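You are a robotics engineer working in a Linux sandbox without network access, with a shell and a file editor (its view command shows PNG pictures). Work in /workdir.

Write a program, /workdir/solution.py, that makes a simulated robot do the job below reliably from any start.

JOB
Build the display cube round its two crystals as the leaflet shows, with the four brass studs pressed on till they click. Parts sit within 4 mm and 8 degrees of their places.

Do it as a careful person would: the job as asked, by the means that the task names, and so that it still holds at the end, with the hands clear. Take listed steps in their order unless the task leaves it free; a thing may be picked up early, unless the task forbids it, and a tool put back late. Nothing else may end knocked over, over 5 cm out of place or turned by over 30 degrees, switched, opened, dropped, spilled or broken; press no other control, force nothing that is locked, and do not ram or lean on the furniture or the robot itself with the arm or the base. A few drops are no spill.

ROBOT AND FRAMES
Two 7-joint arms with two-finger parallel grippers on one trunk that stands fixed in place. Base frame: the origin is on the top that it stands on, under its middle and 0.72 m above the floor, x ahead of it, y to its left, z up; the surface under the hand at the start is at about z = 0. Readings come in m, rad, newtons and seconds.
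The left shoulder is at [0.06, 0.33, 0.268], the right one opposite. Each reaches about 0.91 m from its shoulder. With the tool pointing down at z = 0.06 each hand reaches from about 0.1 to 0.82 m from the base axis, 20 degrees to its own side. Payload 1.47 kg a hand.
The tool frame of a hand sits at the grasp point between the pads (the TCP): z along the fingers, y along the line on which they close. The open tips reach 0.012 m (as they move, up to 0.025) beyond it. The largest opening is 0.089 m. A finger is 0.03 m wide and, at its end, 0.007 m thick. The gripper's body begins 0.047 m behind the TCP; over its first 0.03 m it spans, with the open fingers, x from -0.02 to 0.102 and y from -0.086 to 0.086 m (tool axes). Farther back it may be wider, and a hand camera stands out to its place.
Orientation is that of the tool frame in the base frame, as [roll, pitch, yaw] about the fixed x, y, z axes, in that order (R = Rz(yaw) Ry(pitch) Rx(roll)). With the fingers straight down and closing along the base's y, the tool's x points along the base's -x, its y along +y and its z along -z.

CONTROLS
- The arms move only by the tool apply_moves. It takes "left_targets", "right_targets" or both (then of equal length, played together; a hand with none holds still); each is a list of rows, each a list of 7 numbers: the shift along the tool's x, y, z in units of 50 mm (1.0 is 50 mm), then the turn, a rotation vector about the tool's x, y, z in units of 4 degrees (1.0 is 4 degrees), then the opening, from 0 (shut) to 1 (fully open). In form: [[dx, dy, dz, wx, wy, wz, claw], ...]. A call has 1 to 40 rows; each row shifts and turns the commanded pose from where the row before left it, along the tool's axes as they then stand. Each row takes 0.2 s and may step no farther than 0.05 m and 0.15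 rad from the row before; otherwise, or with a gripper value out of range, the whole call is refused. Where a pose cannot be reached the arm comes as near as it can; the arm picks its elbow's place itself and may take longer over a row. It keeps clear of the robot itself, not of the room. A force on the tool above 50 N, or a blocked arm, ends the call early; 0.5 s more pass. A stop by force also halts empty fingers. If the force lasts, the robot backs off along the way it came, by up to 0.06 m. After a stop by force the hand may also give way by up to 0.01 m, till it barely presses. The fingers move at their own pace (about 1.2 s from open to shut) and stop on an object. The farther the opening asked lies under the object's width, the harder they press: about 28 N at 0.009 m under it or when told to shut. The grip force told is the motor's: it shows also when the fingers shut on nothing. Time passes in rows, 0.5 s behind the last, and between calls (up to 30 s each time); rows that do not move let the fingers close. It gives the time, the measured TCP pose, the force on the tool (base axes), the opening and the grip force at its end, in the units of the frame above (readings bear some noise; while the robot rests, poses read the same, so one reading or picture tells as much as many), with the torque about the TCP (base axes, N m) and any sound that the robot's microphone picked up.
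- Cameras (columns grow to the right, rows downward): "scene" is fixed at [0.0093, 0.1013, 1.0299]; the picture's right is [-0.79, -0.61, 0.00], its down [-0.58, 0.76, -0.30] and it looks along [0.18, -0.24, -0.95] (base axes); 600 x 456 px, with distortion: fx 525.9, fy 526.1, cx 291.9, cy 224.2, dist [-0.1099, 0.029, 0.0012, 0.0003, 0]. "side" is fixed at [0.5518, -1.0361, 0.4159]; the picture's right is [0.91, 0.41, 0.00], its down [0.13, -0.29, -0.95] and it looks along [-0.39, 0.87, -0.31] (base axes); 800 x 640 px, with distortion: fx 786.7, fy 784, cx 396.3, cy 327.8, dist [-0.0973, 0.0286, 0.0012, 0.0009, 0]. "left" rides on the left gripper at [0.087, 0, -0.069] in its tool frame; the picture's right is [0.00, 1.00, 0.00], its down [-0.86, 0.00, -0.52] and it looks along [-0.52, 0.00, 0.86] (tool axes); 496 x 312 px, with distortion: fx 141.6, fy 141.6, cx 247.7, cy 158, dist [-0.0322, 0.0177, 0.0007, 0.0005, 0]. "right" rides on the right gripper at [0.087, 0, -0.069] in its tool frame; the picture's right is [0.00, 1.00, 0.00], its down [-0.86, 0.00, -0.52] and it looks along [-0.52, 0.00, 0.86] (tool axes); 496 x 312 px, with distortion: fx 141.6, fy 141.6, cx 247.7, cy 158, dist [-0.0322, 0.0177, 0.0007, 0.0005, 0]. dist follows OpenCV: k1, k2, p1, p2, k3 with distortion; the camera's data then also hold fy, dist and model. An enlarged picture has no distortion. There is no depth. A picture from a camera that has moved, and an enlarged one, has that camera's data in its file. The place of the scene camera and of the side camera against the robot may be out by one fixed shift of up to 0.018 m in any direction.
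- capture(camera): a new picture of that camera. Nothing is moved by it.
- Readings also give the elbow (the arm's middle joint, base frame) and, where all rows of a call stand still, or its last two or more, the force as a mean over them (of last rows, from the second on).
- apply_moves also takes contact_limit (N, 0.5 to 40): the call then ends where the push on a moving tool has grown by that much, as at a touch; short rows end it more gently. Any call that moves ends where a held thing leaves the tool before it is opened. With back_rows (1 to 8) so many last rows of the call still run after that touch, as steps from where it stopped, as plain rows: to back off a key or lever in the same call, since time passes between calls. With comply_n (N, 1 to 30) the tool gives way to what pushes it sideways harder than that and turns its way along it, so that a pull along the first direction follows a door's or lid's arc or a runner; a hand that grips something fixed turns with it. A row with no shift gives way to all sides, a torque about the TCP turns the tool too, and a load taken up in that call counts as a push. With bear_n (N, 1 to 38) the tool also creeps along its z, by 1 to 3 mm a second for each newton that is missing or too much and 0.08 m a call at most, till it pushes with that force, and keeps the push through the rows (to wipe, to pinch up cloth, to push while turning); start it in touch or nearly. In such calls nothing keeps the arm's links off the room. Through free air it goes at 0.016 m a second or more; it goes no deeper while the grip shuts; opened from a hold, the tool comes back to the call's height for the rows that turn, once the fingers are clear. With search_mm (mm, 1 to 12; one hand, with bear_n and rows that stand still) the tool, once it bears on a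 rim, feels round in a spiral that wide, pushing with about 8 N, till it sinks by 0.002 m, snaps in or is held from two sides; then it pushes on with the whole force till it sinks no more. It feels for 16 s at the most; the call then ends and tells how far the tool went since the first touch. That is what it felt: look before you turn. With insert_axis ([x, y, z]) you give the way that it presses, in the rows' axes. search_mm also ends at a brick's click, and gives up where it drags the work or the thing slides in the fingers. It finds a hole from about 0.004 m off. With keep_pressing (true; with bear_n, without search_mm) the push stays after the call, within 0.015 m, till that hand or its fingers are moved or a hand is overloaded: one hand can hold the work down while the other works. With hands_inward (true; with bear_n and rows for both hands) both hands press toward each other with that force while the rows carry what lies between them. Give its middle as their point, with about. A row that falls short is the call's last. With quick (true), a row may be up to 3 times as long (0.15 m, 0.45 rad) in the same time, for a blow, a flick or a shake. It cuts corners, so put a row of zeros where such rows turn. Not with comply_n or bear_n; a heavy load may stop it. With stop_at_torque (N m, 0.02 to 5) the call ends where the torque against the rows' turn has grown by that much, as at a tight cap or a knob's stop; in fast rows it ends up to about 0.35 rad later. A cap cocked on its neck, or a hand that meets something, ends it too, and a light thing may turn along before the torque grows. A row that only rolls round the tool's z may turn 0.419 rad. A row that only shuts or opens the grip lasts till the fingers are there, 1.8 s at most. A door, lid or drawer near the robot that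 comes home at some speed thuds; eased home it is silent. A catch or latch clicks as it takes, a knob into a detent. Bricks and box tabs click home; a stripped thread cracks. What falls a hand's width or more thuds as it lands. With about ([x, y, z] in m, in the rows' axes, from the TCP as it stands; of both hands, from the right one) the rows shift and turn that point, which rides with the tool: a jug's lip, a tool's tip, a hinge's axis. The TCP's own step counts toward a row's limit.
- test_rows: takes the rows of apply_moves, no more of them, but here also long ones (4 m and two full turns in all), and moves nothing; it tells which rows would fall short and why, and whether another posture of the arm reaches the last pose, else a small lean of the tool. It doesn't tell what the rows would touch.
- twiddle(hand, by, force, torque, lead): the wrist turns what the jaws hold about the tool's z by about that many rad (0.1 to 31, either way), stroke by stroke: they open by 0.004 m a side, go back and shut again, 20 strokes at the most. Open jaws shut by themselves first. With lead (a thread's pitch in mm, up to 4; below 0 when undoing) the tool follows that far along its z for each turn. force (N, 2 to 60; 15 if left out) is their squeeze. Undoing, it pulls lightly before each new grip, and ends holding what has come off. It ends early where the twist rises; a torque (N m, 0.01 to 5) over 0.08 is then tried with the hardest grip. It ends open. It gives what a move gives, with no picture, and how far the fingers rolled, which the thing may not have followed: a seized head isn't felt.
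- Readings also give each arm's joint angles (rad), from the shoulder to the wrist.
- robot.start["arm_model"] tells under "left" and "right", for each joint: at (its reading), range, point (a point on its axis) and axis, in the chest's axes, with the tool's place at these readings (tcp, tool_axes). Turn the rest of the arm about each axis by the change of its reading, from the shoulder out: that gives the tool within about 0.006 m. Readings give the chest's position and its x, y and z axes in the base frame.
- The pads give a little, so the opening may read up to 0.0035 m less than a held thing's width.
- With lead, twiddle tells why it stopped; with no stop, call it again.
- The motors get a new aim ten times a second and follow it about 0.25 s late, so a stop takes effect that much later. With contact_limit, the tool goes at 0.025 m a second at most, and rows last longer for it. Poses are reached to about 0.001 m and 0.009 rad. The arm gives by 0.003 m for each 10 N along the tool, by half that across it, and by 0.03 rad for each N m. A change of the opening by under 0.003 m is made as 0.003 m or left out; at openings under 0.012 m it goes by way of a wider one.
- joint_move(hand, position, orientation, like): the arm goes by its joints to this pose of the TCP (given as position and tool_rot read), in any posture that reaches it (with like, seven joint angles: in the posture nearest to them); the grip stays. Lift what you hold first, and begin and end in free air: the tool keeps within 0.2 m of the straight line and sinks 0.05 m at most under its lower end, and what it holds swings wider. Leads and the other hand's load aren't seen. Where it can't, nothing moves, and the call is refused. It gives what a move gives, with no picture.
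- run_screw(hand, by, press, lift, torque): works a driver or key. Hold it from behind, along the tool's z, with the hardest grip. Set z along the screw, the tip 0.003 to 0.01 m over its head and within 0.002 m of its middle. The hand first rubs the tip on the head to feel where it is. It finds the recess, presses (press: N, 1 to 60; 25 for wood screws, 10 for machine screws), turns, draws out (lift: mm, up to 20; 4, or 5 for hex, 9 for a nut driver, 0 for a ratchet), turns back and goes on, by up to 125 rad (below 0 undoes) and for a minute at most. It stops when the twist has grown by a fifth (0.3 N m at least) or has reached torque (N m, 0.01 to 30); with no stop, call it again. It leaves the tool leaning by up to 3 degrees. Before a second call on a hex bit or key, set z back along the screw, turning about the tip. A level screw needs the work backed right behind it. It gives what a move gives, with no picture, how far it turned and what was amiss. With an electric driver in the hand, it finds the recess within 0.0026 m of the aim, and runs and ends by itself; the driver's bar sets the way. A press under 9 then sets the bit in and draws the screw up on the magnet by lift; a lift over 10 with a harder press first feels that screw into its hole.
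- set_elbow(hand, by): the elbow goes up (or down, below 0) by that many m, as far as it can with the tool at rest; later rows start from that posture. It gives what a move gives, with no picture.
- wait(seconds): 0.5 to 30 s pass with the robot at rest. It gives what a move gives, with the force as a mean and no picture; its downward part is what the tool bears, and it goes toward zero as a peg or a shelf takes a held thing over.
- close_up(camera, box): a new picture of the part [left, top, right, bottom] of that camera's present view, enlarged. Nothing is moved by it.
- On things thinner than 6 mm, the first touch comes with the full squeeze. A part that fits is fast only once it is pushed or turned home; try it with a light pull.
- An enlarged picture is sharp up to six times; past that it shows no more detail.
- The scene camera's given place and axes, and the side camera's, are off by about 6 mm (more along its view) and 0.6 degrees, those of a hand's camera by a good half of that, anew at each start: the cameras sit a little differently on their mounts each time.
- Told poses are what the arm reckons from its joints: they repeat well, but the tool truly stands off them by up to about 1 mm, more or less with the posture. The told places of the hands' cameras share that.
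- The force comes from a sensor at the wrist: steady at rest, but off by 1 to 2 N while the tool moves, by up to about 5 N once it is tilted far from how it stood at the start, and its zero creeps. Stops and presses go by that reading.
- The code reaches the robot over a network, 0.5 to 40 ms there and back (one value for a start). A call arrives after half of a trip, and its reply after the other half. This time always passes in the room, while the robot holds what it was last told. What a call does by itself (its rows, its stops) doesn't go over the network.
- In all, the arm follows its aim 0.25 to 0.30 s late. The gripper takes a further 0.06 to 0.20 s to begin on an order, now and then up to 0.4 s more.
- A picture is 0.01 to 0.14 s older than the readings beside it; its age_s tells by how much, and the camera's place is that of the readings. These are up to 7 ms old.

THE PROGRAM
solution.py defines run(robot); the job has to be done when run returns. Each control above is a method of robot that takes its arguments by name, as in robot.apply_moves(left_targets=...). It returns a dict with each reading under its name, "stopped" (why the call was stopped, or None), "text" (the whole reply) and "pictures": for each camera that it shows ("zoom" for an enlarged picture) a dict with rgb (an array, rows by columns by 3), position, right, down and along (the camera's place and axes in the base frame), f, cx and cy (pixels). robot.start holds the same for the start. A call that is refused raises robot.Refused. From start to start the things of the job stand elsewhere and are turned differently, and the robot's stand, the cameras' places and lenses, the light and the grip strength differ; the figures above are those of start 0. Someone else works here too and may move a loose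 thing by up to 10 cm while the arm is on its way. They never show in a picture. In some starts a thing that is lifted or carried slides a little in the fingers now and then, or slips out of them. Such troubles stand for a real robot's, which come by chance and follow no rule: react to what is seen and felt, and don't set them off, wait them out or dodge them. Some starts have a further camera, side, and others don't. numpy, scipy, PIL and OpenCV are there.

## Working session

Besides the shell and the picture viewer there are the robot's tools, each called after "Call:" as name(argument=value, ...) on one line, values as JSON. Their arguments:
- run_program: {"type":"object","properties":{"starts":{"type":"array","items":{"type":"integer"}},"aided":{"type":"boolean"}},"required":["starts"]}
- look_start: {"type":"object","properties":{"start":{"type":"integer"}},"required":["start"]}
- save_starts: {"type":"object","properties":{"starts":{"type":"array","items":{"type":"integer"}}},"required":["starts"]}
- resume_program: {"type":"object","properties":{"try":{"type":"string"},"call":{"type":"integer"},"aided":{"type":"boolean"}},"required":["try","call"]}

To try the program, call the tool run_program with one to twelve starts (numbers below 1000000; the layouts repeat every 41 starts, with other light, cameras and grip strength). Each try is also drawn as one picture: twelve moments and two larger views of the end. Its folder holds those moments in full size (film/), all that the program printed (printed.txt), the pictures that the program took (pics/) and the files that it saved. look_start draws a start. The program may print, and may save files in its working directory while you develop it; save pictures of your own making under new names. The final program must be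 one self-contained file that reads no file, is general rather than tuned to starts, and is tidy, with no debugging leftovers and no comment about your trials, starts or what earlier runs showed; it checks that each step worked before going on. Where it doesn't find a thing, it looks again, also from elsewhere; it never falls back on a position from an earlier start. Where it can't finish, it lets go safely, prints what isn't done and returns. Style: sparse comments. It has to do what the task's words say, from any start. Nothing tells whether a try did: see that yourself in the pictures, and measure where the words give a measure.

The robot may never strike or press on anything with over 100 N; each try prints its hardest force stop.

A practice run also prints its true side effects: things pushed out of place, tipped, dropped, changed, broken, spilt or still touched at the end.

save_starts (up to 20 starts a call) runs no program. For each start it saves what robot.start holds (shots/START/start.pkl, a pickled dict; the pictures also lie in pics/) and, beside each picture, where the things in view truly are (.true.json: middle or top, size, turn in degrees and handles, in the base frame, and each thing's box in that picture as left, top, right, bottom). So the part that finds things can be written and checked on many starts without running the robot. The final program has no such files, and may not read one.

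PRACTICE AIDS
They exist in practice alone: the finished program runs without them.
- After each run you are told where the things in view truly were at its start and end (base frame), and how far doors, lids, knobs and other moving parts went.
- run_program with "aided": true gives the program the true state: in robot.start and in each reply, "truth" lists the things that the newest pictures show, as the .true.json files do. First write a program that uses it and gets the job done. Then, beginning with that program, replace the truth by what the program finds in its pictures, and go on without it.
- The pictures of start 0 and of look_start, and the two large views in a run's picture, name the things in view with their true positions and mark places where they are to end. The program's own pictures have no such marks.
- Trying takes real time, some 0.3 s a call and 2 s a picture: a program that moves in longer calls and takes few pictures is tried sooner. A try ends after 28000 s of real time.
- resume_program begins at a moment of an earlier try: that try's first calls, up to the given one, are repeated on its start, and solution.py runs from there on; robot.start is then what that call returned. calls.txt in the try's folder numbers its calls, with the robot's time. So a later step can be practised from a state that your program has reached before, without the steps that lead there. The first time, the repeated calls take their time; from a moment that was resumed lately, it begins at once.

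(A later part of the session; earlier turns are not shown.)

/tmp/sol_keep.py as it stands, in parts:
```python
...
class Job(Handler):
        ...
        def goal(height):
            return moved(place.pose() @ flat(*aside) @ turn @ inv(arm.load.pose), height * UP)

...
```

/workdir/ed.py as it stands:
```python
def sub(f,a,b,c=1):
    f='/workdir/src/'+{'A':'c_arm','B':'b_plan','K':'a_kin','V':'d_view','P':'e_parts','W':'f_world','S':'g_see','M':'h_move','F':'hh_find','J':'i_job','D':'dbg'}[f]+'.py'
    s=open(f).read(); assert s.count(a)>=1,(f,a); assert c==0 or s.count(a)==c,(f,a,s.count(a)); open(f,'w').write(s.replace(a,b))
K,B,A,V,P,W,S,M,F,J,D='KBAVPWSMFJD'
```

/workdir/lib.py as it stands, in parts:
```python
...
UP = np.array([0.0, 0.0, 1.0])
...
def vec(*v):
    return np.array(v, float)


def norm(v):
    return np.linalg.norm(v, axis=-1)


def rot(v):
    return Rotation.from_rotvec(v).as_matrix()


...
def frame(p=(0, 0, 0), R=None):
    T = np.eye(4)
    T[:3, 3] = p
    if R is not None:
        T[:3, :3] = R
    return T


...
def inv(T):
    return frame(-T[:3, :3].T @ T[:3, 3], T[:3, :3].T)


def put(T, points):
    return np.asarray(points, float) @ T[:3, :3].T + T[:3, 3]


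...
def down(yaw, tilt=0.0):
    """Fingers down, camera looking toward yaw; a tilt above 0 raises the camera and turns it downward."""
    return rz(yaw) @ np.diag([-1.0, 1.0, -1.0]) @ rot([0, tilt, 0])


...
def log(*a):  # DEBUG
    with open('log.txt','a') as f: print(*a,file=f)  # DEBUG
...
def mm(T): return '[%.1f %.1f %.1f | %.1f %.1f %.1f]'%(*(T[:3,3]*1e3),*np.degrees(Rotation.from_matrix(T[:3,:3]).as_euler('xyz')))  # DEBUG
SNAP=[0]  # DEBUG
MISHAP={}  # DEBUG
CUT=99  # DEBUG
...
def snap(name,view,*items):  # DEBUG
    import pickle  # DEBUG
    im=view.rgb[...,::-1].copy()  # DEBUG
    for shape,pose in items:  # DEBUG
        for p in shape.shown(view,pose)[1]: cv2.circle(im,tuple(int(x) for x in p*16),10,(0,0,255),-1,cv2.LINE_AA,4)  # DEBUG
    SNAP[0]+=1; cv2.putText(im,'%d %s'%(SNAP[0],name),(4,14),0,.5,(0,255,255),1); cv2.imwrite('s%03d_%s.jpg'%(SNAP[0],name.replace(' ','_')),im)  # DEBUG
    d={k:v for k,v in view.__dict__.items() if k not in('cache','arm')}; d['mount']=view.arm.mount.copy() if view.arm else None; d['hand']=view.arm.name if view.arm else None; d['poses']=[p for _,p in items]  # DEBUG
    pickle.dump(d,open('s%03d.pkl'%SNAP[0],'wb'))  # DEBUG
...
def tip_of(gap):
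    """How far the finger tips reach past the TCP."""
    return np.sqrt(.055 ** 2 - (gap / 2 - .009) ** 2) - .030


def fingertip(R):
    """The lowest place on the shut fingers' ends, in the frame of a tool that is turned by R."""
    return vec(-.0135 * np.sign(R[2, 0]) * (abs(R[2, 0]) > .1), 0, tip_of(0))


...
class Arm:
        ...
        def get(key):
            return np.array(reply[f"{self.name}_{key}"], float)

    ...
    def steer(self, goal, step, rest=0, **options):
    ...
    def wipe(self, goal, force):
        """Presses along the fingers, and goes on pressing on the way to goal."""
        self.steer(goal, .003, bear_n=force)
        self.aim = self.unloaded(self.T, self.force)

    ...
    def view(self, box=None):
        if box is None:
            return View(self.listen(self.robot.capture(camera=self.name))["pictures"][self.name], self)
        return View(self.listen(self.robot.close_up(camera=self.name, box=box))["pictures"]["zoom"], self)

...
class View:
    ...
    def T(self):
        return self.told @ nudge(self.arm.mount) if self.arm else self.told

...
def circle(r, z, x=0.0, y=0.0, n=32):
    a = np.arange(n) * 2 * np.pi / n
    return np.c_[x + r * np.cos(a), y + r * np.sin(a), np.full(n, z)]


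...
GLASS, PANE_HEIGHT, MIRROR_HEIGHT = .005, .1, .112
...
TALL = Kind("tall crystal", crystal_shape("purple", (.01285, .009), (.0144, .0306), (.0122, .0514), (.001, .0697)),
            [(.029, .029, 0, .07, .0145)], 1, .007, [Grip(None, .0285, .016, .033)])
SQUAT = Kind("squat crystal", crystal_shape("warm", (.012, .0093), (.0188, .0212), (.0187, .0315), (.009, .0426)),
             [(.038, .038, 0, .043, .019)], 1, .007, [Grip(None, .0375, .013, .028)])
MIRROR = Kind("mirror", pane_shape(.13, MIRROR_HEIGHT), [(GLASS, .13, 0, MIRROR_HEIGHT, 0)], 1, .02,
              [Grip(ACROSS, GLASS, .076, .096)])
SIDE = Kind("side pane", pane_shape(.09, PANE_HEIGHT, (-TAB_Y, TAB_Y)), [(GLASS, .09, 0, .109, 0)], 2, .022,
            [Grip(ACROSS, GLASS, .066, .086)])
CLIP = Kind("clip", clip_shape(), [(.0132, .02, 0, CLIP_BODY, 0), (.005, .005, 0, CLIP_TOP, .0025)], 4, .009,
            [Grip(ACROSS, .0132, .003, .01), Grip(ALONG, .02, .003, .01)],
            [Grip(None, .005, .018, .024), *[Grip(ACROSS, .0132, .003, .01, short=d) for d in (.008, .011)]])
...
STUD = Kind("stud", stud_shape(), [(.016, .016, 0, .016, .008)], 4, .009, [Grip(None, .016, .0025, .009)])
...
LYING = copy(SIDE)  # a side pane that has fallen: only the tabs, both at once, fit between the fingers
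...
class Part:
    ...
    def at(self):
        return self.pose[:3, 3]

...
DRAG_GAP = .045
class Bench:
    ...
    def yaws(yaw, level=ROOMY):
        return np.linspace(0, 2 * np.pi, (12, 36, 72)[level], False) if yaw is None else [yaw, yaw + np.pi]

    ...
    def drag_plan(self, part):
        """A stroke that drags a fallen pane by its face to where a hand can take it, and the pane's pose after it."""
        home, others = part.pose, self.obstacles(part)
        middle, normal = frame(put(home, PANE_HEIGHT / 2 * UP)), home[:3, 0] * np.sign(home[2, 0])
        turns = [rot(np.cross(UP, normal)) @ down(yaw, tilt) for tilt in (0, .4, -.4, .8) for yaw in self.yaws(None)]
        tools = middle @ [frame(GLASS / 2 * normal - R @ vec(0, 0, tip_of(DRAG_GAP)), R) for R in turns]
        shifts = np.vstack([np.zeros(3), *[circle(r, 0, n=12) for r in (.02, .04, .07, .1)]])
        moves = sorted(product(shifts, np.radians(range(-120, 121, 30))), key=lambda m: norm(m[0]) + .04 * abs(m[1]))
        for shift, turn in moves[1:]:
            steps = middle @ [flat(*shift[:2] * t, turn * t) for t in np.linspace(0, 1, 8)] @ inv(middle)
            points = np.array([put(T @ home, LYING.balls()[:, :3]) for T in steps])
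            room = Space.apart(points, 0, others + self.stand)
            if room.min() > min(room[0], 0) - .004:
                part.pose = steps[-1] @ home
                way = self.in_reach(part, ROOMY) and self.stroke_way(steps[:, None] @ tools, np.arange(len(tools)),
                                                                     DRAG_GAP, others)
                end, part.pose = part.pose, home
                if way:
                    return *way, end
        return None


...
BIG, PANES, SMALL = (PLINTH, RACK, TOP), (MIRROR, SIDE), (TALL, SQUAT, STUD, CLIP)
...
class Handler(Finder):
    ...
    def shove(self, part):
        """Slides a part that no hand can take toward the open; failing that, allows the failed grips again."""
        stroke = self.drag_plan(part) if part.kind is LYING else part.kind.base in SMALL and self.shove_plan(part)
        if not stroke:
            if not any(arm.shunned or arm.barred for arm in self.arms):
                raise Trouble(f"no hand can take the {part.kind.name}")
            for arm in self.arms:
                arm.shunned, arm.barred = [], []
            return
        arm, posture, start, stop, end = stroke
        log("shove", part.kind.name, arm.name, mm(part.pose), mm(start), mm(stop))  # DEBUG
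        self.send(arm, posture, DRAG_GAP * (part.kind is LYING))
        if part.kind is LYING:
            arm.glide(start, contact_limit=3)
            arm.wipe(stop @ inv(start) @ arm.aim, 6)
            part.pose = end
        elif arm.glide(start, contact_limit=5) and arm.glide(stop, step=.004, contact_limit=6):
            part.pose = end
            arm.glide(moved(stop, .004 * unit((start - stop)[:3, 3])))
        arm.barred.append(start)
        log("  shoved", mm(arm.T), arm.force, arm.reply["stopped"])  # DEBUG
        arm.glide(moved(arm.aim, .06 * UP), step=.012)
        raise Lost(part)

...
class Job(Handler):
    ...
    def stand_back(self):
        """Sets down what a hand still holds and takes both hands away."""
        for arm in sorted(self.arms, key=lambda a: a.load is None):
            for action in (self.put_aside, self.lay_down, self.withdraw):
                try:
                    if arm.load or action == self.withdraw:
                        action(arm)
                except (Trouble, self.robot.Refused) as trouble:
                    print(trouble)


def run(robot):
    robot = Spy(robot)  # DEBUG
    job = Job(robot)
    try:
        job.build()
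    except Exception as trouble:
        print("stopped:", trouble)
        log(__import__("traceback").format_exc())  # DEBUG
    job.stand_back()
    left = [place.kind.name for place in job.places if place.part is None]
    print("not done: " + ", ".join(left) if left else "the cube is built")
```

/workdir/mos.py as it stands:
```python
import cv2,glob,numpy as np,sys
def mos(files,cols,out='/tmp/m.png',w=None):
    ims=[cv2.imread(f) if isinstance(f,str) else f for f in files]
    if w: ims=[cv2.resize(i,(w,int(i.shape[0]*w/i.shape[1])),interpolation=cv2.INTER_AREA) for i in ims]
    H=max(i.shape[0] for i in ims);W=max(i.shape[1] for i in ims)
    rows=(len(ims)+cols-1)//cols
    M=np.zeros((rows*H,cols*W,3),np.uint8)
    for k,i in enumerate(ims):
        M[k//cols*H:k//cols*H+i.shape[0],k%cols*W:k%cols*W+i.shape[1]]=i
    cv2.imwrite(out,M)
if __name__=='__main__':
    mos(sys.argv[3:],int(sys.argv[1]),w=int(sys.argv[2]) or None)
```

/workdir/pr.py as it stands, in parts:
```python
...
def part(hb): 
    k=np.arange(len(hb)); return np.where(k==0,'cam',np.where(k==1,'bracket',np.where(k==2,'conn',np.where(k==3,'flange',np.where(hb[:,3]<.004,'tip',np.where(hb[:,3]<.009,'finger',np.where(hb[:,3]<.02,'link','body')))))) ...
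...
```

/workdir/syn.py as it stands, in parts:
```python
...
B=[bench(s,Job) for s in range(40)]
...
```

```bash
cd /workdir && grep -l "def fingertip" src/*.py && python3 - <<'E' && ./build.sh && grep -n "^MISHAP\|^CUT" solution.py && python3 -c "import lib" && OMP_NUM_THREADS=1 python3 ly6.py
from ed import *
sub(B,'''def fingertip(R):
    """The lowest place on the shut fingers' ends, in the frame of a tool that is turned by R."""
    return vec(-.0135 * np.sign(R[2, 0]) * (abs(R[2, 0]) > .1), 0, tip_of(0))''','''def fingertip(R, gap=0.0):
    """The lowest place on the fingers' ends, in the frame of a tool that is turned by R."""
    return vec(-.0135 * np.sign(R[2, 0]) * (abs(R[2, 0]) > .1), 0, tip_of(gap))''')
sub(A,'''        """Presses along the fingers, and goes on pressing on the way to goal."""
        self.steer(goal, .003, bear_n=force)''','''        """Presses down, and goes on pressing on the way to goal."""
        self.steer(goal, .003, bear_n=force, insert_axis=(-self.T[2, :3]).tolist())''')
sub(W,'''        middle, normal = frame(put(home, PANE_HEIGHT / 2 * UP)), home[:3, 0] * np.sign(home[2, 0])
        turns = [rot(np.cross(UP, normal)) @ down(yaw, tilt) for tilt in (0, .4, -.4, .8) for yaw in self.yaws(None)]
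        tools = middle @ [frame(GLASS / 2 * normal - R @ vec(0, 0, tip_of(DRAG_GAP)), R) for R in turns]
''','''        middle, slope = frame(put(home, PANE_HEIGHT / 2 * UP)), np.cross(UP, home[:3, 0]) * np.sign(home[2, 0])
        turns = [down(yaw, tilt) for tilt in (0, .4, -.4, .8) for yaw in self.yaws(None)]
        tools = middle @ frame(R=rot(slope)) @ [frame(GLASS / 2 * UP - R @ fingertip(R, DRAG_GAP), R) for R in turns]
''')
sub(J,'''            arm.wipe(stop @ inv(start) @ arm.aim, 6)
''','''            snap("drag", arm.view(), (LYING.shape, part.pose))  # DEBUG
            log("  drag from", mm(arm.T), arm.force, arm.reply["stopped"])  # DEBUG
            arm.wipe(stop @ inv(start) @ arm.aim, 6)
            snap("dragged", arm.view(), (LYING.shape, end))  # DEBUG
''')
sub(D,"MISHAP={}","MISHAP={'side pane':(1,0)}")
sub(D,"CUT=99","CUT=5")
E
grep -E "FAIL|shove" o_syn.txt; wc -l o_syn.txt
```

```text
src/b_plan.py
224:MISHAP={'side pane':(1,0)}  # DEBUG
225:CUT=5  # DEBUG
035_start148 [274.8 166.3 17.8 | 74.2 85.4 -109.4]
   ('left', '[224.0 174.7 47.9 | -176.3 -19.9 118.6]', '[264.0 174.7 47.9 | -176.3 -19.9 118.6]', '[314.8 166.3 17.8 | 74.2 85.4 -109.4]') 3.427151918411255
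035_start53 [319.0 -21.3 40.9 | -135.5 69.0 -148.0]
   ('left', '[373.5 -28.6 52.3 | -179.3 -20.5 -150.1]', '[370.6 -81.0 52.3 | -179.3 -20.5 119.9]', '[377.9 -26.5 40.9 | -135.5 69.0 122.0]') 2.814685344696045
035_start3 [144.1 313.0 13.7 | 91.2 78.5 48.7]
   ('left', '[181.0 268.7 40.8 | 163.6 -48.4 132.1]', '[201.0 268.7 40.8 | 163.6 -48.4 132.1]', '[164.1 313.0 13.7 | 91.2 78.5 48.7]') 0.7214558124542236
035_start3 [202.1 242.1 15.1 | -82.4 76.3 -31.4]
   None 25.43249225616455
035_start9 [239.7 141.6 3.5 | 0.1 73.2 82.6]
   ('left', '[241.6 180.8 45.9 | 162.5 -19.8 -173.6]', '[261.6 180.8 45.9 | 162.5 -19.8 -173.6]', '[259.7 141.6 3.5 | 0.1 73.2 82.6]') 0.8281397819519043
25 [8, 8] tL s*L-0.5 mL sR sL0.5 cL-0.2 c*L-0.35 c*R-0.65 cl:FAIL[ 0.134 -0.279] tL sL sL sL-0.2 s*L-0.5 31s
27 [8, 7] shove[ 0.151 -0.304] t*R0.8 sL mL sR sR-0.25 cR-0.2 cR c*pR-0.65 c*pR tR-0.2 sL-0.2 s*R-0.65 s*R-0.65 s*R0.8 40s
35 [8, 8] tL sL mL sR sR cL c*pR-0.65 c*R0.8 c*R-0.65 tL sL s*R0.8 s*R-0.65 st:FAIL[-0.01  -0.366] 29s
39 [8, 8] <cR-0.2> tR sR mL0.5 sL-0.25 sL-0.25 cR c!R-0.2 cL shove[ 0.099 -0.254] c*L-0.5 tR sL sL-0.2 sL sL 29s
49 [8, 8] tL sL mL sR-0.25 sR cL0.2 cR c*L0.35 shove[ 0.115 -0.399] c*R0.8 tL sL-0.2 sL sL s*R-0.65 29s
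55 [7, 3] tL-0.2 sL-0.2 mL sL-0.25 sL-0.25 cL-0.2 cL c*pL cl:FAIL[0.145 0.347] tL-0.2 sL-0.2 sL s*R s*R-0.35 24s
84 [7, 4] ta:FAIL[0.145 0.313] s*L-0.2 mL sL0.5 sL-0.25 c!L0.8 cL-0.2 cR-0.2 cR tL-0.2 sL-0.2 s*R-0.5 sR0.2 sR-0.2 53s
92 [8, 8] tL-0.2 sR0.2 mL sR-0.25 sL0.5 cL c*R-0.2 c*L-0.35 shove[ 0.149 -0.319] c*R0.8 tL sR-0.2 sL-0.2 s*L-0.35 s*L-0.35 29s
138 o_syn.txt
```

Call:
run_program(starts=[148,53,3,9], aided=true)

```text
start 148: the program ran to its end; ended at 351 s after 228 calls; force stops 0; side effects: none; picture: runs/038_start148/film.png
truly, at the start (base frame, m): cube plinth middle [0.235, 0.073, 0.02], turned -176.0 degrees; tall crystal middle [0.348, -0.088, 0.035], turned -25.0 degrees; squat crystal middle [0.032, 0.206, 0.022], turned -15.0 degrees; mirror pane middle [0.397, 0.295, 0.066], turned -89.0 degrees; side pane middle [0.246, 0.333, 0.065], turned -89.0 degrees; side pane middle [0.248, 0.253, 0.065], turned -89.0 degrees; chrome clip middle [0.079, -0.013, 0.015], turned 32.0 degrees; chrome clip middle [0.217, -0.347, 0.015], turned 70.0 degrees; chrome clip middle [0.081, -0.131, 0.015], turned -129.0 degrees; chrome clip middle [0.17, -0.353, 0.015], turned -52.0 degrees; top pane middle [0.353, -0.266, 0.014], turned -104.0 degrees; brass stud middle [0.178, -0.129, 0.008], turned 58.0 degrees; brass stud middle [0.188, -0.052, 0.008], turned -28.0 degrees; brass stud middle [-0.022, -0.27, 0.008], turned -10.0 degrees; brass stud middle [0.228, -0.189, 0.008], turned 121.0 degrees; display cube leaflet middle [0.541, 0.033, 0.133], turned -90.0 degrees
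truly, at the end (base frame, m): cube plinth middle [0.235, 0.073, 0.02], turned -176.0 degrees; tall crystal middle [0.251, 0.041, 0.033], turned -66.0 degrees; squat crystal middle [0.203, 0.078, 0.04], turned 108.0 degrees; mirror pane middle [0.238, 0.017, 0.074], turned -177.0 degrees; side pane middle [0.247, 0.334, 0.065], turned -89.0 degrees; side pane middle [0.227, 0.153, 0.017], turned -86.0 degrees; chrome clip middle [0.079, -0.013, 0.015], turned 32.0 degrees; chrome clip middle [0.217, -0.347, 0.015], turned 70.0 degrees; chrome clip middle [0.081, -0.131, 0.015], turned -129.0 degrees; chrome clip middle [0.17, -0.353, 0.015], turned -52.0 degrees; top pane middle [0.353, -0.266, 0.014], turned -104.0 degrees; brass stud middle [0.178, -0.129, 0.008], turned 58.0 degrees; brass stud middle [0.188, -0.052, 0.008], turned -28.0 degrees; brass stud middle [-0.022, -0.27, 0.008], turned -10.0 degrees; brass stud middle [0.228, -0.189, 0.008], turned 121.0 degrees; short branch middle [0.182, -0.718, 0.037], turned 90.0 degrees
stopped: no hand can take the side pane
not done: side pane, side pane

start 53: the program ran to its end; ended at 369 s after 251 calls; force stops 0; side effects: none; picture: runs/038_start53/film.png
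truly, at the start (base frame, m): cube plinth middle [0.285, 0.01, 0.02], turned 91.0 degrees; tall crystal middle [0.212, -0.357, 0.035], turned 63.0 degrees; squat crystal middle [0.16, -0.051, 0.022], turned 53.0 degrees; mirror pane middle [0.356, 0.331, 0.066], turned -90.0 degrees; side pane middle [0.205, 0.37, 0.065], turned -90.0 degrees; side pane middle [0.206, 0.29, 0.065], turned -90.0 degrees; chrome clip middle [0.386, 0.016, 0.015], turned 158.0 degrees; chrome clip middle [0.102, -0.244, 0.015], turned 82.0 degrees; chrome clip middle [0.066, -0.107, 0.015], turned 173.0 degrees; chrome clip middle [0.118, 0.096, 0.015], turned -51.0 degrees; top pane middle [0.288, -0.212, 0.014], turned -169.0 degrees; brass stud middle [0.13, 0.042, 0.008], turned 93.0 degrees; brass stud middle [0.194, 0.179, 0.008], turned -90.0 degrees; brass stud middle [0.173, 0.105, 0.008], turned -127.0 degrees; brass stud middle [0.403, -0.025, 0.008], turned -1.0 degrees; display cube leaflet middle [0.529, -0.011, 0.133], turned -88.0 degrees
truly, at the end (base frame, m): cube plinth middle [0.285, 0.01, 0.02], turned 91.0 degrees; tall crystal middle [0.294, -0.02, 0.053], turned 155.0 degrees; squat crystal middle [0.293, 0.041, 0.04], turned 115.0 degrees; mirror pane middle [0.229, 0.008, 0.074], turned -89.0 degrees; side pane middle [0.205, 0.37, 0.065], turned -90.0 degrees; side pane middle [0.372, 0.002, 0.016], turned -179.0 degrees; chrome clip middle [0.382, -0.33, 0.015], turned 120.0 degrees; chrome clip middle [0.102, -0.244, 0.015], turned 82.0 degrees; chrome clip middle [0.066, -0.107, 0.015], turned 173.0 degrees; chrome clip middle [0.118, 0.096, 0.015], turned -51.0 degrees; top pane middle [0.288, -0.212, 0.014], turned -169.0 degrees; brass stud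 middle [0.13, 0.042, 0.008], turned 93.0 degrees; brass stud middle [0.194, 0.179, 0.008], turned -90.0 degrees; brass stud middle [0.173, 0.105, 0.008], turned -127.0 degrees; brass stud middle [0.366, -0.409, 0.008], turned 170.0 degrees; short branch middle [0.182, -0.718, 0.037], turned 90.0 degrees
stopped: no hand can take the side pane
not done: side pane, side pane

start 3: the program crashed; ended at 473 s after 330 calls; force stops 0; side effects: cb side is still touched; picture: runs/038_start3/film.png
truly, at the start (base frame, m): cube plinth middle [0.341, 0.237, 0.02], turned -92.0 degrees; tall crystal middle [0.454, 0.252, 0.035], turned -127.0 degrees; squat crystal middle [0.46, 0.403, 0.022], turned -169.0 degrees; mirror pane middle [0.355, 0.514, 0.066], turned -76.0 degrees; side pane middle [0.2, 0.517, 0.065], turned -76.0 degrees; side pane middle [0.219, 0.439, 0.065], turned -76.0 degrees; chrome clip middle [0.22, 0.236, 0.015], turned -114.0 degrees; chrome clip middle [0.387, -0.211, 0.015], turned -85.0 degrees; chrome clip middle [0.242, 0.024, 0.015], turned 18.0 degrees; chrome clip middle [0.245, -0.108, 0.015], turned 27.0 degrees; top pane middle [0.375, 0.012, 0.014], turned 76.0 degrees; brass stud middle [0.195, 0.317, 0.008], turned -159.0 degrees; brass stud middle [0.217, -0.041, 0.008], turned 168.0 degrees; brass stud middle [0.236, 0.072, 0.008], turned -24.0 degrees; brass stud middle [0.05, 0.059, 0.008], turned 111.0 degrees; pane holder middle [0.258, 0.49, 0.014], turned -76.0 degrees
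truly, at the end (base frame, m): cube plinth middle [0.341, 0.237, 0.02], turned -92.0 degrees; tall crystal middle [0.333, 0.268, 0.053], turned 141.0 degrees; squat crystal middle [0.331, 0.206, 0.04], turned 69.0 degrees; mirror pane middle [0.398, 0.235, 0.074], turned -92.0 degrees; side pane middle [0.2, 0.517, 0.065], turned -76.0 degrees; side pane middle [0.196, 0.142, 0.198], turned -179.0 degrees; chrome clip middle [0.178, 0.267, 0.007], turned -155.0 degrees; chrome clip middle [0.387, -0.211, 0.015], turned -85.0 degrees; chrome clip middle [0.242, 0.024, 0.015], turned 18.0 degrees; chrome clip middle [0.245, -0.108, 0.015], turned 27.0 degrees; top pane middle [0.375, 0.012, 0.014], turned 76.0 degrees; brass stud middle [0.195, 0.317, 0.008], turned -159.0 degrees; brass stud middle [0.217, -0.041, 0.008], turned 168.0 degrees; brass stud middle [0.236, 0.072, 0.008], turned -24.0 degrees; brass stud middle [0.05, 0.059, 0.008], turned 111.0 degrees; display cube leaflet middle [0.596, 0.2, 0.133], turned -90.0 degrees
stopped: can't multiply sequence by non-int of type 'numpy.bool'
Traceback (most recent call last):
  File "solution.py", line 2552, in run
    job.stand_back()
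    ~~~~~~~~~~~~~~^^
  File "solution.py", line 2539, in stand_back
    action(arm)
    ~~~~~~^^^^^
  File "solution.py", line 2229, in put_aside
    return self.set_down(arm, spot)
           ~~~~~~~~~~~~~^^^^^^^^^^^
  File "solution.py", line 2170, in set_down
    for height in [.026] * part.kind.upright_pane + [.008] * (part.kind not in PANES):
                  ~~~~~~~^~~~~~~~~~~~~~~~~~~~~~~~
TypeError: can't multiply sequence by non-int of type 'numpy.bool'

start 9: the program crashed; ended at 300 s after 218 calls; force stops 0; side effects: cb side is still touched; picture: runs/038_start9/film.png
truly, at the start (base frame, m): cube plinth middle [0.238, 0.017, 0.02], turned -95.0 degrees; tall crystal middle [0.308, -0.18, 0.035], turned -137.0 degrees; squat crystal middle [0.44, -0.045, 0.022], turned -58.0 degrees; mirror pane middle [0.364, 0.263, 0.066], turned -102.0 degrees; side pane middle [0.225, 0.332, 0.065], turned -102.0 degrees; side pane middle [0.209, 0.254, 0.065], turned -102.0 degrees; chrome clip middle [0.355, -0.063, 0.015], turned 43.0 degrees; chrome clip middle [0.432, -0.218, 0.015], turned -113.0 degrees; chrome clip middle [0.189, -0.116, 0.015], turned 51.0 degrees; chrome clip middle [0.345, -0.106, 0.015], turned 134.0 degrees; top pane middle [0.312, -0.339, 0.014], turned -68.0 degrees; brass stud middle [0.428, -0.113, 0.008], turned -49.0 degrees; brass stud middle [0.199, -0.376, 0.008], turned -76.0 degrees; brass stud middle [0.353, 0.025, 0.008], turned -156.0 degrees; brass stud middle [0.452, 0.014, 0.008], turned 49.0 degrees; display cube leaflet middle [0.587, -0.013, 0.133], turned -89.0 degrees
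truly, at the end (base frame, m): cube plinth middle [0.238, 0.017, 0.02], turned -95.0 degrees; tall crystal middle [0.232, 0.049, 0.053], turned -172.0 degrees; squat crystal middle [0.227, -0.013, 0.04], turned -93.0 degrees; mirror pane middle [0.294, 0.013, 0.074], turned -95.0 degrees; side pane middle [0.225, 0.332, 0.065], turned -102.0 degrees; side pane middle [0.444, -0.316, 0.198], turned 90.0 degrees; chrome clip middle [0.355, -0.063, 0.015], turned 43.0 degrees; chrome clip middle [0.432, -0.218, 0.015], turned -113.0 degrees; chrome clip middle [0.189, -0.116, 0.015], turned 51.0 degrees; chrome clip middle [0.345, -0.106, 0.015], turned 134.0 degrees; top pane middle [0.312, -0.339, 0.014], turned -68.0 degrees; brass stud middle [0.428, -0.113, 0.008], turned -49.0 degrees; brass stud middle [0.199, -0.376, 0.008], turned -76.0 degrees; brass stud middle [0.353, 0.025, 0.008], turned -156.0 degrees; brass stud middle [0.452, 0.014, 0.008], turned 49.0 degrees; display cube leaflet middle [0.587, -0.013, 0.133], turned -89.0 degrees
stopped: can't multiply sequence by non-int of type 'numpy.bool'
Traceback (most recent call last):
  File "solution.py", line 2552, in run
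    job.stand_back()
    ~~~~~~~~~~~~~~^^
  File "solution.py", line 2539, in stand_back
    action(arm)
    ~~~~~~^^^^^
  File "solution.py", line 2229, in put_aside
    return self.set_down(arm, spot)
           ~~~~~~~~~~~~~^^^^^^^^^^^
  File "solution.py", line 2170, in set_down
    for height in [.026] * part.kind.upright_pane + [.008] * (part.kind not in PANES):
                  ~~~~~~~^~~~~~~~~~~~~~~~~~~~~~~~
TypeError: can't multiply sequence by non-int of type 'numpy.bool'
```

```bash
cd /workdir && python3 - <<'E'
from ed import *
sub(J,"for height in [.026] * part.kind.upright_pane + [.008] * (part.kind not in PANES):","for height in {LYING: (.026, .006), SIDE: [.026], MIRROR: [.026]}.get(part.kind, [.008]):")
sub(J,"except (Trouble, self.robot.Refused) as trouble:\n                    print(trouble)","except Exception as trouble:\n                    print(trouble)")
E
for s in 148 53 3 9; do echo == $s; sed -n '/INJECT/,$p' runs/038_start$s/log.txt | grep -v "outlook\|seen\|bear" | cut -c1-190 | head -40; done
```

```text
== 148
INJECT 0.82
    heard: thud
  DROPPED side pane [308.1 112.0 256.8 | 180.0 -0.3 -70.7] None
LOST the side pane is not where it was
  TRUTH side pane [((0.227, 0.153, 0.017), 90), ((0.247, 0.334, 0.065), 0)]
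  guess lying 1.24 [289.1 156.4 30.6 | 72.0 71.0 -108.5]
  examine lying 1.25 0.8 [282.6 155.2 17.8 | 84.7 72.9 -92.2] TRUE[ 2.  -1.2  1.1] t90 0.0022
Traceback (most recent call last):
  File "solution.py", line 2502, in step
    self.fetch(place)
    ~~~~~~~~~~^^^^^^^
  File "solution.py", line 2464, in fetch
    self.move_out(fallen[0], self.free_spots(fallen[0]))
    ~~~~~~~~~~~~~^^^^^^^^^^^^^^^^^^^^^^^^^^^^^^^^^^^^^^^
  File "solution.py", line 2180, in move_out
    self.set_down(*self.pick([part], lambda _: self.shift_plan(part, spots)))
                   ~~~~~~~~~^^^^^^^^^^^^^^^^^^^^^^^^^^^^^^^^^^^^^^^^^^^^^^^^
  File "solution.py", line 2041, in pick
    part, way, *onward = plan(parts)
                         ~~~~^^^^^^^
  File "solution.py", line 2180, in <lambda>
    self.set_down(*self.pick([part], lambda _: self.shift_plan(part, spots)))
                                               ~~~~~~~~~~~~~~~^^^^^^^^^^^^^
  File "solution.py", line 1291, in shift_plan
    raise OutOfReach(part)
<run_path>.OutOfReach: no hand can take the side pane

During handling of the above exception, another exception occurred:

Traceback (most recent call last):
  File "solution.py", line 2548, in run
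    job.build()
    ~~~~~~~~~^^
  File "solution.py", line 2514, in build
    self.step(place)
    ~~~~~~~~~^^^^^^^
  File "solution.py", line 2504, in step
    self.shove(trouble.part)
    ~~~~~~~~~~^^^^^^^^^^^^^^
  File "solution.py", line 2202, in shove
== 53
INJECT 0.72
    heard: thud
  DROPPED side pane [301.1 36.2 278.1 | 178.6 12.6 1.2] None
LOST the side pane is not where it was
  TRUTH side pane [((0.205, 0.37, 0.065), 0), ((0.372, 0.002, 0.016), 103)]
  guess lying 0.9 [380.0 7.8 12.4 | 14.7 41.3 -167.4]
  examine lying 1.24 0.73 [319.4 -8.9 30.1 | 171.3 76.4 -176.3] TRUE[ 1.2 -0.9  1. ] t103 0.0013
Traceback (most recent call last):
  File "solution.py", line 2502, in step
    self.fetch(place)
    ~~~~~~~~~~^^^^^^^
  File "solution.py", line 2464, in fetch
    self.move_out(fallen[0], self.free_spots(fallen[0]))
    ~~~~~~~~~~~~~^^^^^^^^^^^^^^^^^^^^^^^^^^^^^^^^^^^^^^^
  File "solution.py", line 2180, in move_out
    self.set_down(*self.pick([part], lambda _: self.shift_plan(part, spots)))
                   ~~~~~~~~~^^^^^^^^^^^^^^^^^^^^^^^^^^^^^^^^^^^^^^^^^^^^^^^^
  File "solution.py", line 2041, in pick
    part, way, *onward = plan(parts)
                         ~~~~^^^^^^^
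  File "solution.py", line 2180, in <lambda>
    self.set_down(*self.pick([part], lambda _: self.shift_plan(part, spots)))
                                               ~~~~~~~~~~~~~~~^^^^^^^^^^^^^
  File "solution.py", line 1291, in shift_plan
    raise OutOfReach(part)
<run_path>.OutOfReach: no hand can take the side pane

During handling of the above exception, another exception occurred:

Traceback (most recent call last):
  File "solution.py", line 2548, in run
    job.build()
    ~~~~~~~~~^^
  File "solution.py", line 2514, in build
    self.step(place)
    ~~~~~~~~~^^^^^^^
  File "solution.py", line 2504, in step
    self.shove(trouble.part)
    ~~~~~~~~~~^^^^^^^^^^^^^^
  File "solution.py", line 2202, in shove
== 3
INJECT 0.56
  DROPPED side pane [367.5 194.5 278.4 | -163.9 -24.1 101.1] None
LOST the side pane is not where it was
  TRUTH side pane [((0.2, 0.517, 0.065), 0), ((0.241, 0.235, 0.014), 101)]
  guess lying 1.07 [218.4 271.3 57.4 | 162.0 64.3 141.9]
  examine lying 1.21 0.8 [293.1 218.7 25.3 | -162.8 79.3 -0.7] TRUE[1.4 0.9 1.2] t101 0.0016
shove side pane left [293.1 218.7 25.3 | -162.8 79.3 -0.7] [247.3 230.5 45.5 | 173.5 -36.3 154.3] [249.0 191.4 45.5 | 173.5 -36.3 -175.7]
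  drag from [247.3 230.3 46.2 | 173.5 -36.4 154.2] [1.3 0.1 0.8] stopped in row 4 (left hand): the force on the tool changed by as much as was asked; the commanded pose now lies on the row's
  shoved [249.0 190.9 44.1 | 173.6 -36.6 -176.0] [0.  1.7 4.3] None
LOST the side pane is not where it was
  TRUTH side pane [((0.2, 0.517, 0.065), 0), ((0.246, 0.207, 0.015), 102)]
  guess lying 1.03 [305.6 222.4 43.6 | 160.9 81.3 -14.0]
  examine lying 1.25 0.78 [300.3 212.8 27.2 | 171.1 78.0 -3.9] TRUE[0.7 0.8 1.4] t102 0.0014
shove side pane left [300.3 212.8 27.2 | 171.1 78.0 -3.9] [245.7 201.4 44.8 | 163.4 -43.8 101.7] [250.0 199.4 44.8 | 163.4 -43.8 131.7]
  drag from [245.8 201.7 46.0 | 163.1 -43.8 101.9] [ 0.5 -0.5  1.4] stopped in row 4 (left hand): the force on the tool changed by as much as was asked; the commanded pose now lies on the ro
  shoved [249.2 199.3 45.6 | 163.5 -44.4 131.4] [-0.3  0.6  5.4] None
LOST the side pane is not where it was
  TRUTH side pane [((0.2, 0.517, 0.065), 0), ((0.248, 0.204, 0.015), 102)]
  guess lying 1.08 [307.7 203.1 47.1 | 169.4 78.3 1.3]
  examine lying 1.25 0.76 [301.5 213.8 28.2 | 170.0 77.5 0.9] TRUE[ 1.3 -0.7  1.4] t102 0.0013
shove side pane left [301.5 213.8 28.2 | 170.0 77.5 0.9] [245.6 207.2 45.7 | 168.7 -16.5 123.8] [210.9 187.2 45.7 | 168.7 -16.5 123.8]
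  drag from [245.7 207.3 46.4 | 168.6 -16.7 124.0] [0.6 0.1 0.2] None
  shoved [210.1 187.1 40.9 | 168.5 -16.4 123.6] [ 0.3 -0.2  4.4] None
LOST the side pane is not where it was
  TRUTH side pane [((0.2, 0.517, 0.065), 0), ((0.225, 0.193, 0.013), 99)]
  guess lying 1.1 [282.8 225.4 45.3 | 161.0 81.9 -3.4]
  examine lying 1.25 0.79 [277.1 207.5 21.9 | 166.1 80.7 1.5] TRUE[ 0.2 -0.1  0.3] t99 0.001
pick side pane 0 right -0.75 0.076 0.016 relay [] 429.8
  sight side pane [276.0 208.2 22.5 | 165.5 80.8 1.2] off [-0.8 -1.0 0.7 | -0.3 -0.1 0.0] 0.31 0.81 TRUE[ 1.1  0.6 -0.4] t99
  gap 0.076 [ 0.2 -2.2  0.4] [0.0 0.4 -0.2 | -0.1 0.0 0.1] None
  grip [0.4 0.5 -0.0 | -0.0 0.0 0.0] 0.43 TRUE[ 0.7 -0.4 -0.4] t99
  lifted 0.076 [ 0.1 -1.8 -0.6] None
Traceback (most recent call last):
  File "solution.py", line 2548, in run
    job.build()
    ~~~~~~~~~^^
  File "solution.py", line 2514, in build
    self.step(place)
    ~~~~~~~~~^^^^^^^
  File "solution.py", line 2502, in step
== 9
INJECT 0.72
    heard: thud
  DROPPED side pane [243.5 140.0 257.5 | 179.7 13.8 -7.0] None
LOST the side pane is not where it was
  TRUTH side pane [((0.225, 0.332, 0.065), 0), ((0.246, 0.191, 0.017), 74)]
  guess lying 1.19 [239.2 132.7 8.1 | -7.1 72.6 75.4]
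  examine lying 1.25 0.84 [239.7 137.9 3.9 | -0.2 74.7 83.2] TRUE[ 1.5 -0.2  0.5] t74 0.0015
pick side pane 0 right -1.05 0.076 0.009 relay [] 268.8
  sight side pane [239.7 137.9 3.6 | -0.1 74.5 83.3] off [0.3 0.0 -0.1 | 0.0 -0.1 0.0] 0.58 0.99 TRUE[ 1.4 -0.2  0.6] t74
  gap 0.076 [-0.4 -0.5  0.1] [-0.4 0.2 -0.2 | -0.0 -0.1 -0.1] None
  grip [0.0 -0.3 -0.0 | -0.0 0.0 0.0] 0.88 TRUE[1.3 0.9 0.5] t74
  lifted 0.076 [-0.4 -0.6 -1.2] None
Traceback (most recent call last):
  File "solution.py", line 2548, in run
    job.build()
    ~~~~~~~~~^^
  File "solution.py", line 2514, in build
    self.step(place)
    ~~~~~~~~~^^^^^^^
  File "solution.py", line 2502, in step
    self.fetch(place)
    ~~~~~~~~~~^^^^^^^
  File "solution.py", line 2464, in fetch
    self.move_out(fallen[0], self.free_spots(fallen[0]))
    ~~~~~~~~~~~~~^^^^^^^^^^^^^^^^^^^^^^^^^^^^^^^^^^^^^^^
  File "solution.py", line 2180, in move_out
    self.set_down(*self.pick([part], lambda _: self.shift_plan(part, spots)))
    ~~~~~~~~~~~~~^^^^^^^^^^^^^^^^^^^^^^^^^^^^^^^^^^^^^^^^^^^^^^^^^^^^^^^^^^^^
  File "solution.py", line 2170, in set_down
    for height in [.026] * part.kind.upright_pane + [.008] * (part.kind not in PANES):
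                  ~~~~~~~^~~~~~~~~~~~~~~~~~~~~~~~
TypeError: can't multiply sequence by non-int of type 'numpy.bool'
```

```bash
cd /workdir && python3 mos.py 4 400 $(for s in 148 53 3 9; do ls runs/038_start$s/s*{lying,drag,dragged}.jpg 2>/dev/null | sort; done); for s in 148 53 3 9; do ls runs/038_start$s/s*{lying,drag,dragged}.jpg 2>/dev/null | wc -l; done
```

```text
2
2
14
2
```

View /tmp/m.png

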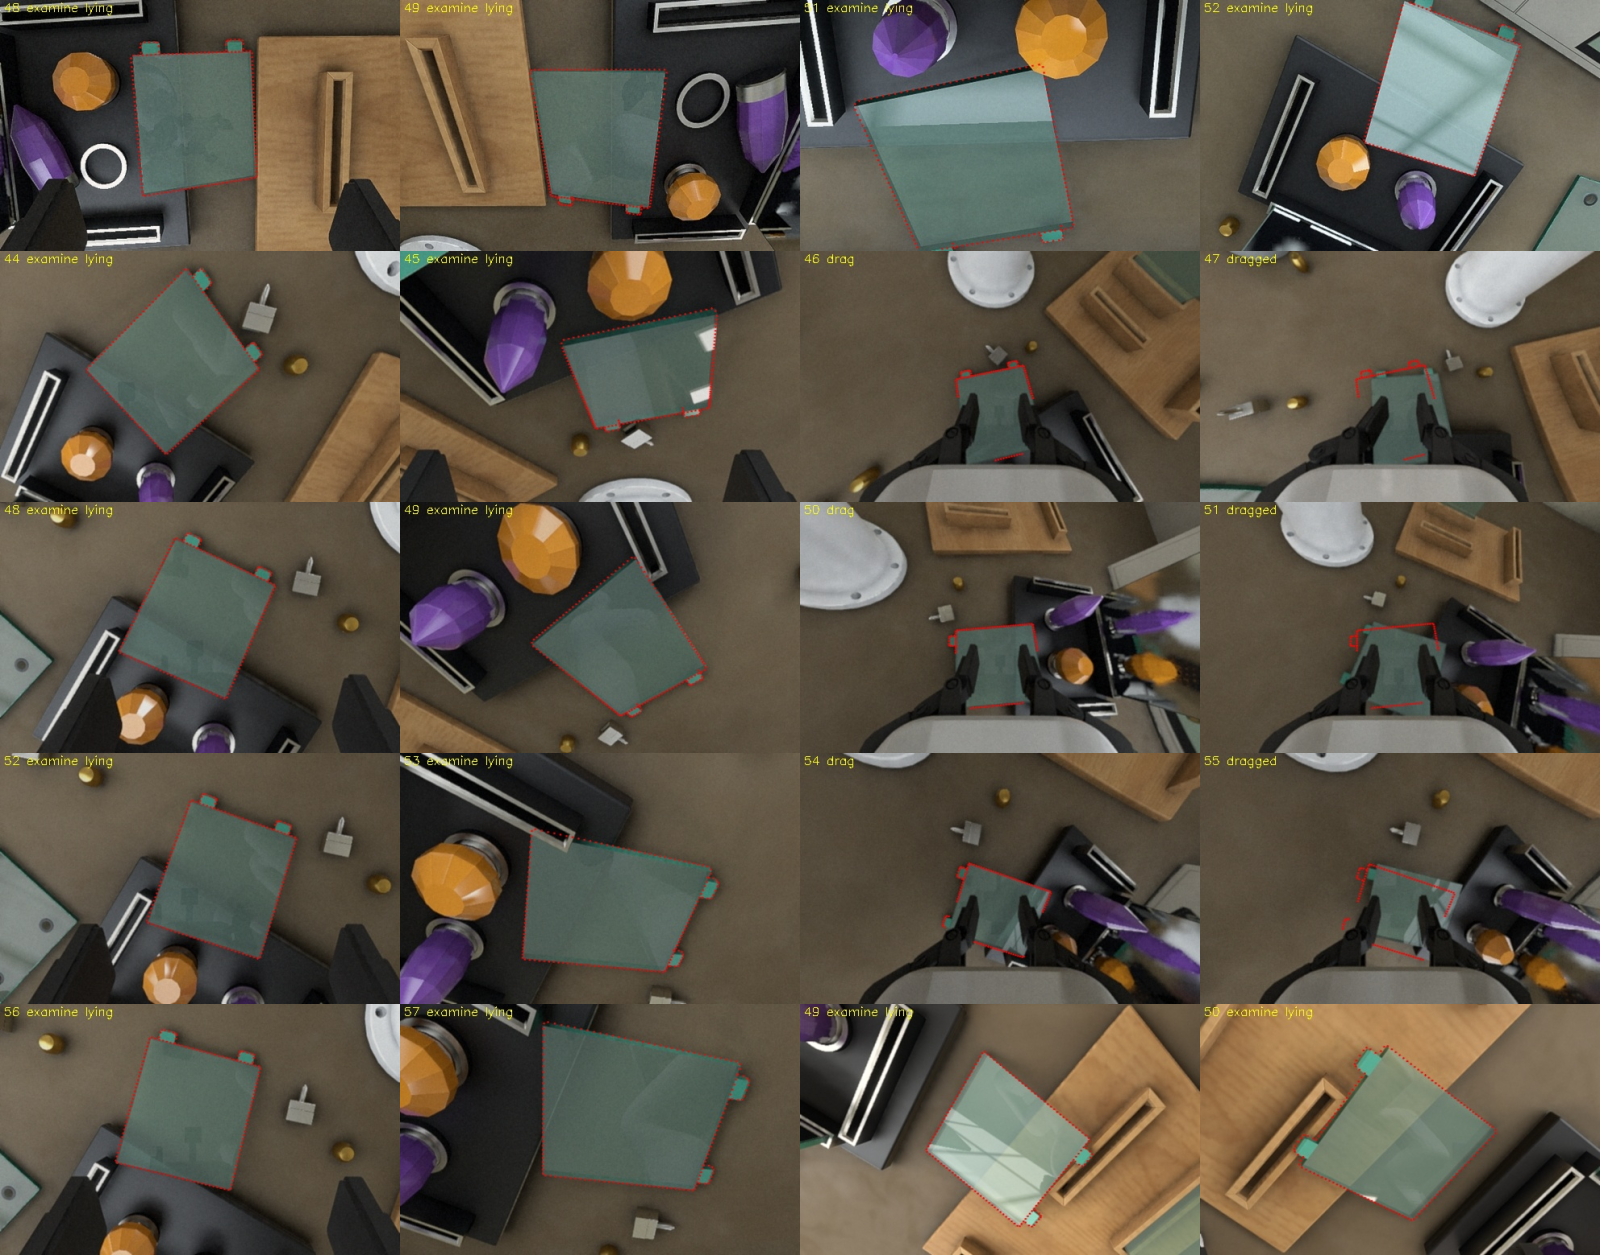

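```bash
cd /workdir && grep -E "FAIL" o_syn.txt; wc -l o_syn.txt; cat src/a_kin.py src/dbg.py $(LC_ALL=C ls src/[b-k]*_*.py) > lib.py; cat > syn2.py <<'E'
from syn import *
d=sorted((min(norm(p.at[:2]-a.kin.shoulder[:2]) for a in b.arms),i,p.kind.name,p.at[:2].round(3)) for i,b in enumerate(B) for p in b.parts if p.kind in SMALL)
for x in d[:16]: print('%.3f'%x[0],*x[1:])
d=sorted((norm(p.at[:2]),i,p.kind.name,p.at[:2].round(3)) for i,b in enumerate(B) for p in b.parts if p.kind in SMALL)
for x in d[:8]: print('post %.3f'%x[0],*x[1:])
import cv2
im=np.full((900,1300,3),255,np.uint8)
px=lambda p:(int(650-p[1]*900),int(700-p[0]*900))
for b in B:
    for p in b.parts:
        if p.kind in SMALL: cv2.circle(im,px(p.at),3,{TALL:(200,0,150),SQUAT:(0,140,255),CLIP:(90,90,90),STUD:(0,190,190)}[p.kind],-1)
for c,r in(((0,0),.049),((.06,.33),.064),((.06,-.33),.064)): cv2.circle(im,px(c),int(r*900),(0,0,0))
print([tuple(b.arms[0].kin.shoulder.round(3)) for b in B[:40:4]])
cv2.imwrite('/tmp/m.png',im)
E
OMP_NUM_THREADS=1 python3 syn2.py
```

```text
25 [8, 8] tL s*L-0.5 mL sR sL0.5 cL-0.2 c*L-0.35 c*R-0.65 cl:FAIL[ 0.134 -0.279] tL sL sL sL-0.2 s*L-0.5 31s
35 [8, 8] tL sL mL sR sR cL c*pR-0.65 c*R0.8 c*R-0.65 tL sL s*R0.8 s*R-0.65 st:FAIL[-0.01  -0.366] 29s
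55 [7, 3] tL-0.2 sL-0.2 mL sL-0.25 sL-0.25 cL-0.2 cL c*pL cl:FAIL[0.145 0.347] tL-0.2 sL-0.2 sL s*R s*R-0.35 24s
84 [7, 4] ta:FAIL[0.145 0.313] s*L-0.2 mL sL0.5 sL-0.25 c!L0.8 cL-0.2 cR-0.2 cR tL-0.2 sL-0.2 s*R-0.5 sR0.2 sR-0.2 53s
139 [8, 8] tL sL mL sR-0.25 s!R-0.35 cR c*L-0.35 c*!pL cl:FAIL[ 0.125 -0.376] tR sL sL s*L0.8 s*L-0.35 28s
167 [8, 8] tR s*L-0.35 mL sL-0.25 s!L-0.65 cL-0.2 cL c*L-0.65 cl:FAIL[ 0.118 -0.275] tL sR0.2 sL-0.2 sL s*L-0.35 25s
170 [8, 8] tL sL mL sR sR cL-0.2 cL c*pR c*R-0.65 tL sL-0.2 sR-0.2 s*R-0.5 st:FAIL[ 0.129 -0.291] 24s
196 o_syn.txt
0.075 17 stud [ 0.088 -0.26 ]
0.088 21 stud [ 0.12  -0.394]
0.090 35 clip [ 0.15  -0.327]
0.096 12 clip [ 0.102 -0.244]
0.096 0 stud [ 0.155 -0.317]
0.102 15 stud [0.144 0.273]
0.102 25 stud [-0.022 -0.27 ]
0.107 36 stud [0.16  0.291]
0.108 0 stud [ 0.164 -0.358]
0.111 31 clip [ 0.171 -0.329]
0.111 15 clip [0.1   0.226]
0.112 4 clip [0.146 0.259]
0.112 25 clip [ 0.17  -0.353]
0.113 10 stud [ 0.106 -0.227]
0.114 34 clip [ 0.133 -0.242]
0.116 7 stud [ 0.16  -0.271]
post 0.074 1 stud [0.072 0.018]
post 0.076 10 stud [ 0.068 -0.035]
post 0.077 3 stud [0.05  0.059]
post 0.080 25 clip [ 0.079 -0.013]
post 0.085 29 stud [ 0.084 -0.011]
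post 0.088 33 stud [ 0.086 -0.018]
post 0.092 34 stud [ 0.065 -0.065]
post 0.093 13 stud [ 0.037 -0.085]
[(np.float64(0.06), np.float64(0.33), np.float64(0.268)), (np.float64(0.06), np.float64(0.33), np.float64(0.268)), (np.float64(0.06), np.float64(0.33), np.float64(0.268)), (np.float64(0.06), np.float64(0.33), np.float64(0.268)), (np.float64(0.06), np.float64(0.33), np.float64(0.268)), (np.float64(0.06), np.float64(0.33), np.float64(0.268)), (np.float64(0.06), np.float64(0.33), np.float64(0.268)), (np.float64(0.06), np.float64(0.33), np.float64(0.268)), (np.float64(0.06), np.float64(0.33), np.float64(0.268)), (np.float64(0.06), np.float64(0.33), np.float64(0.268))]
```

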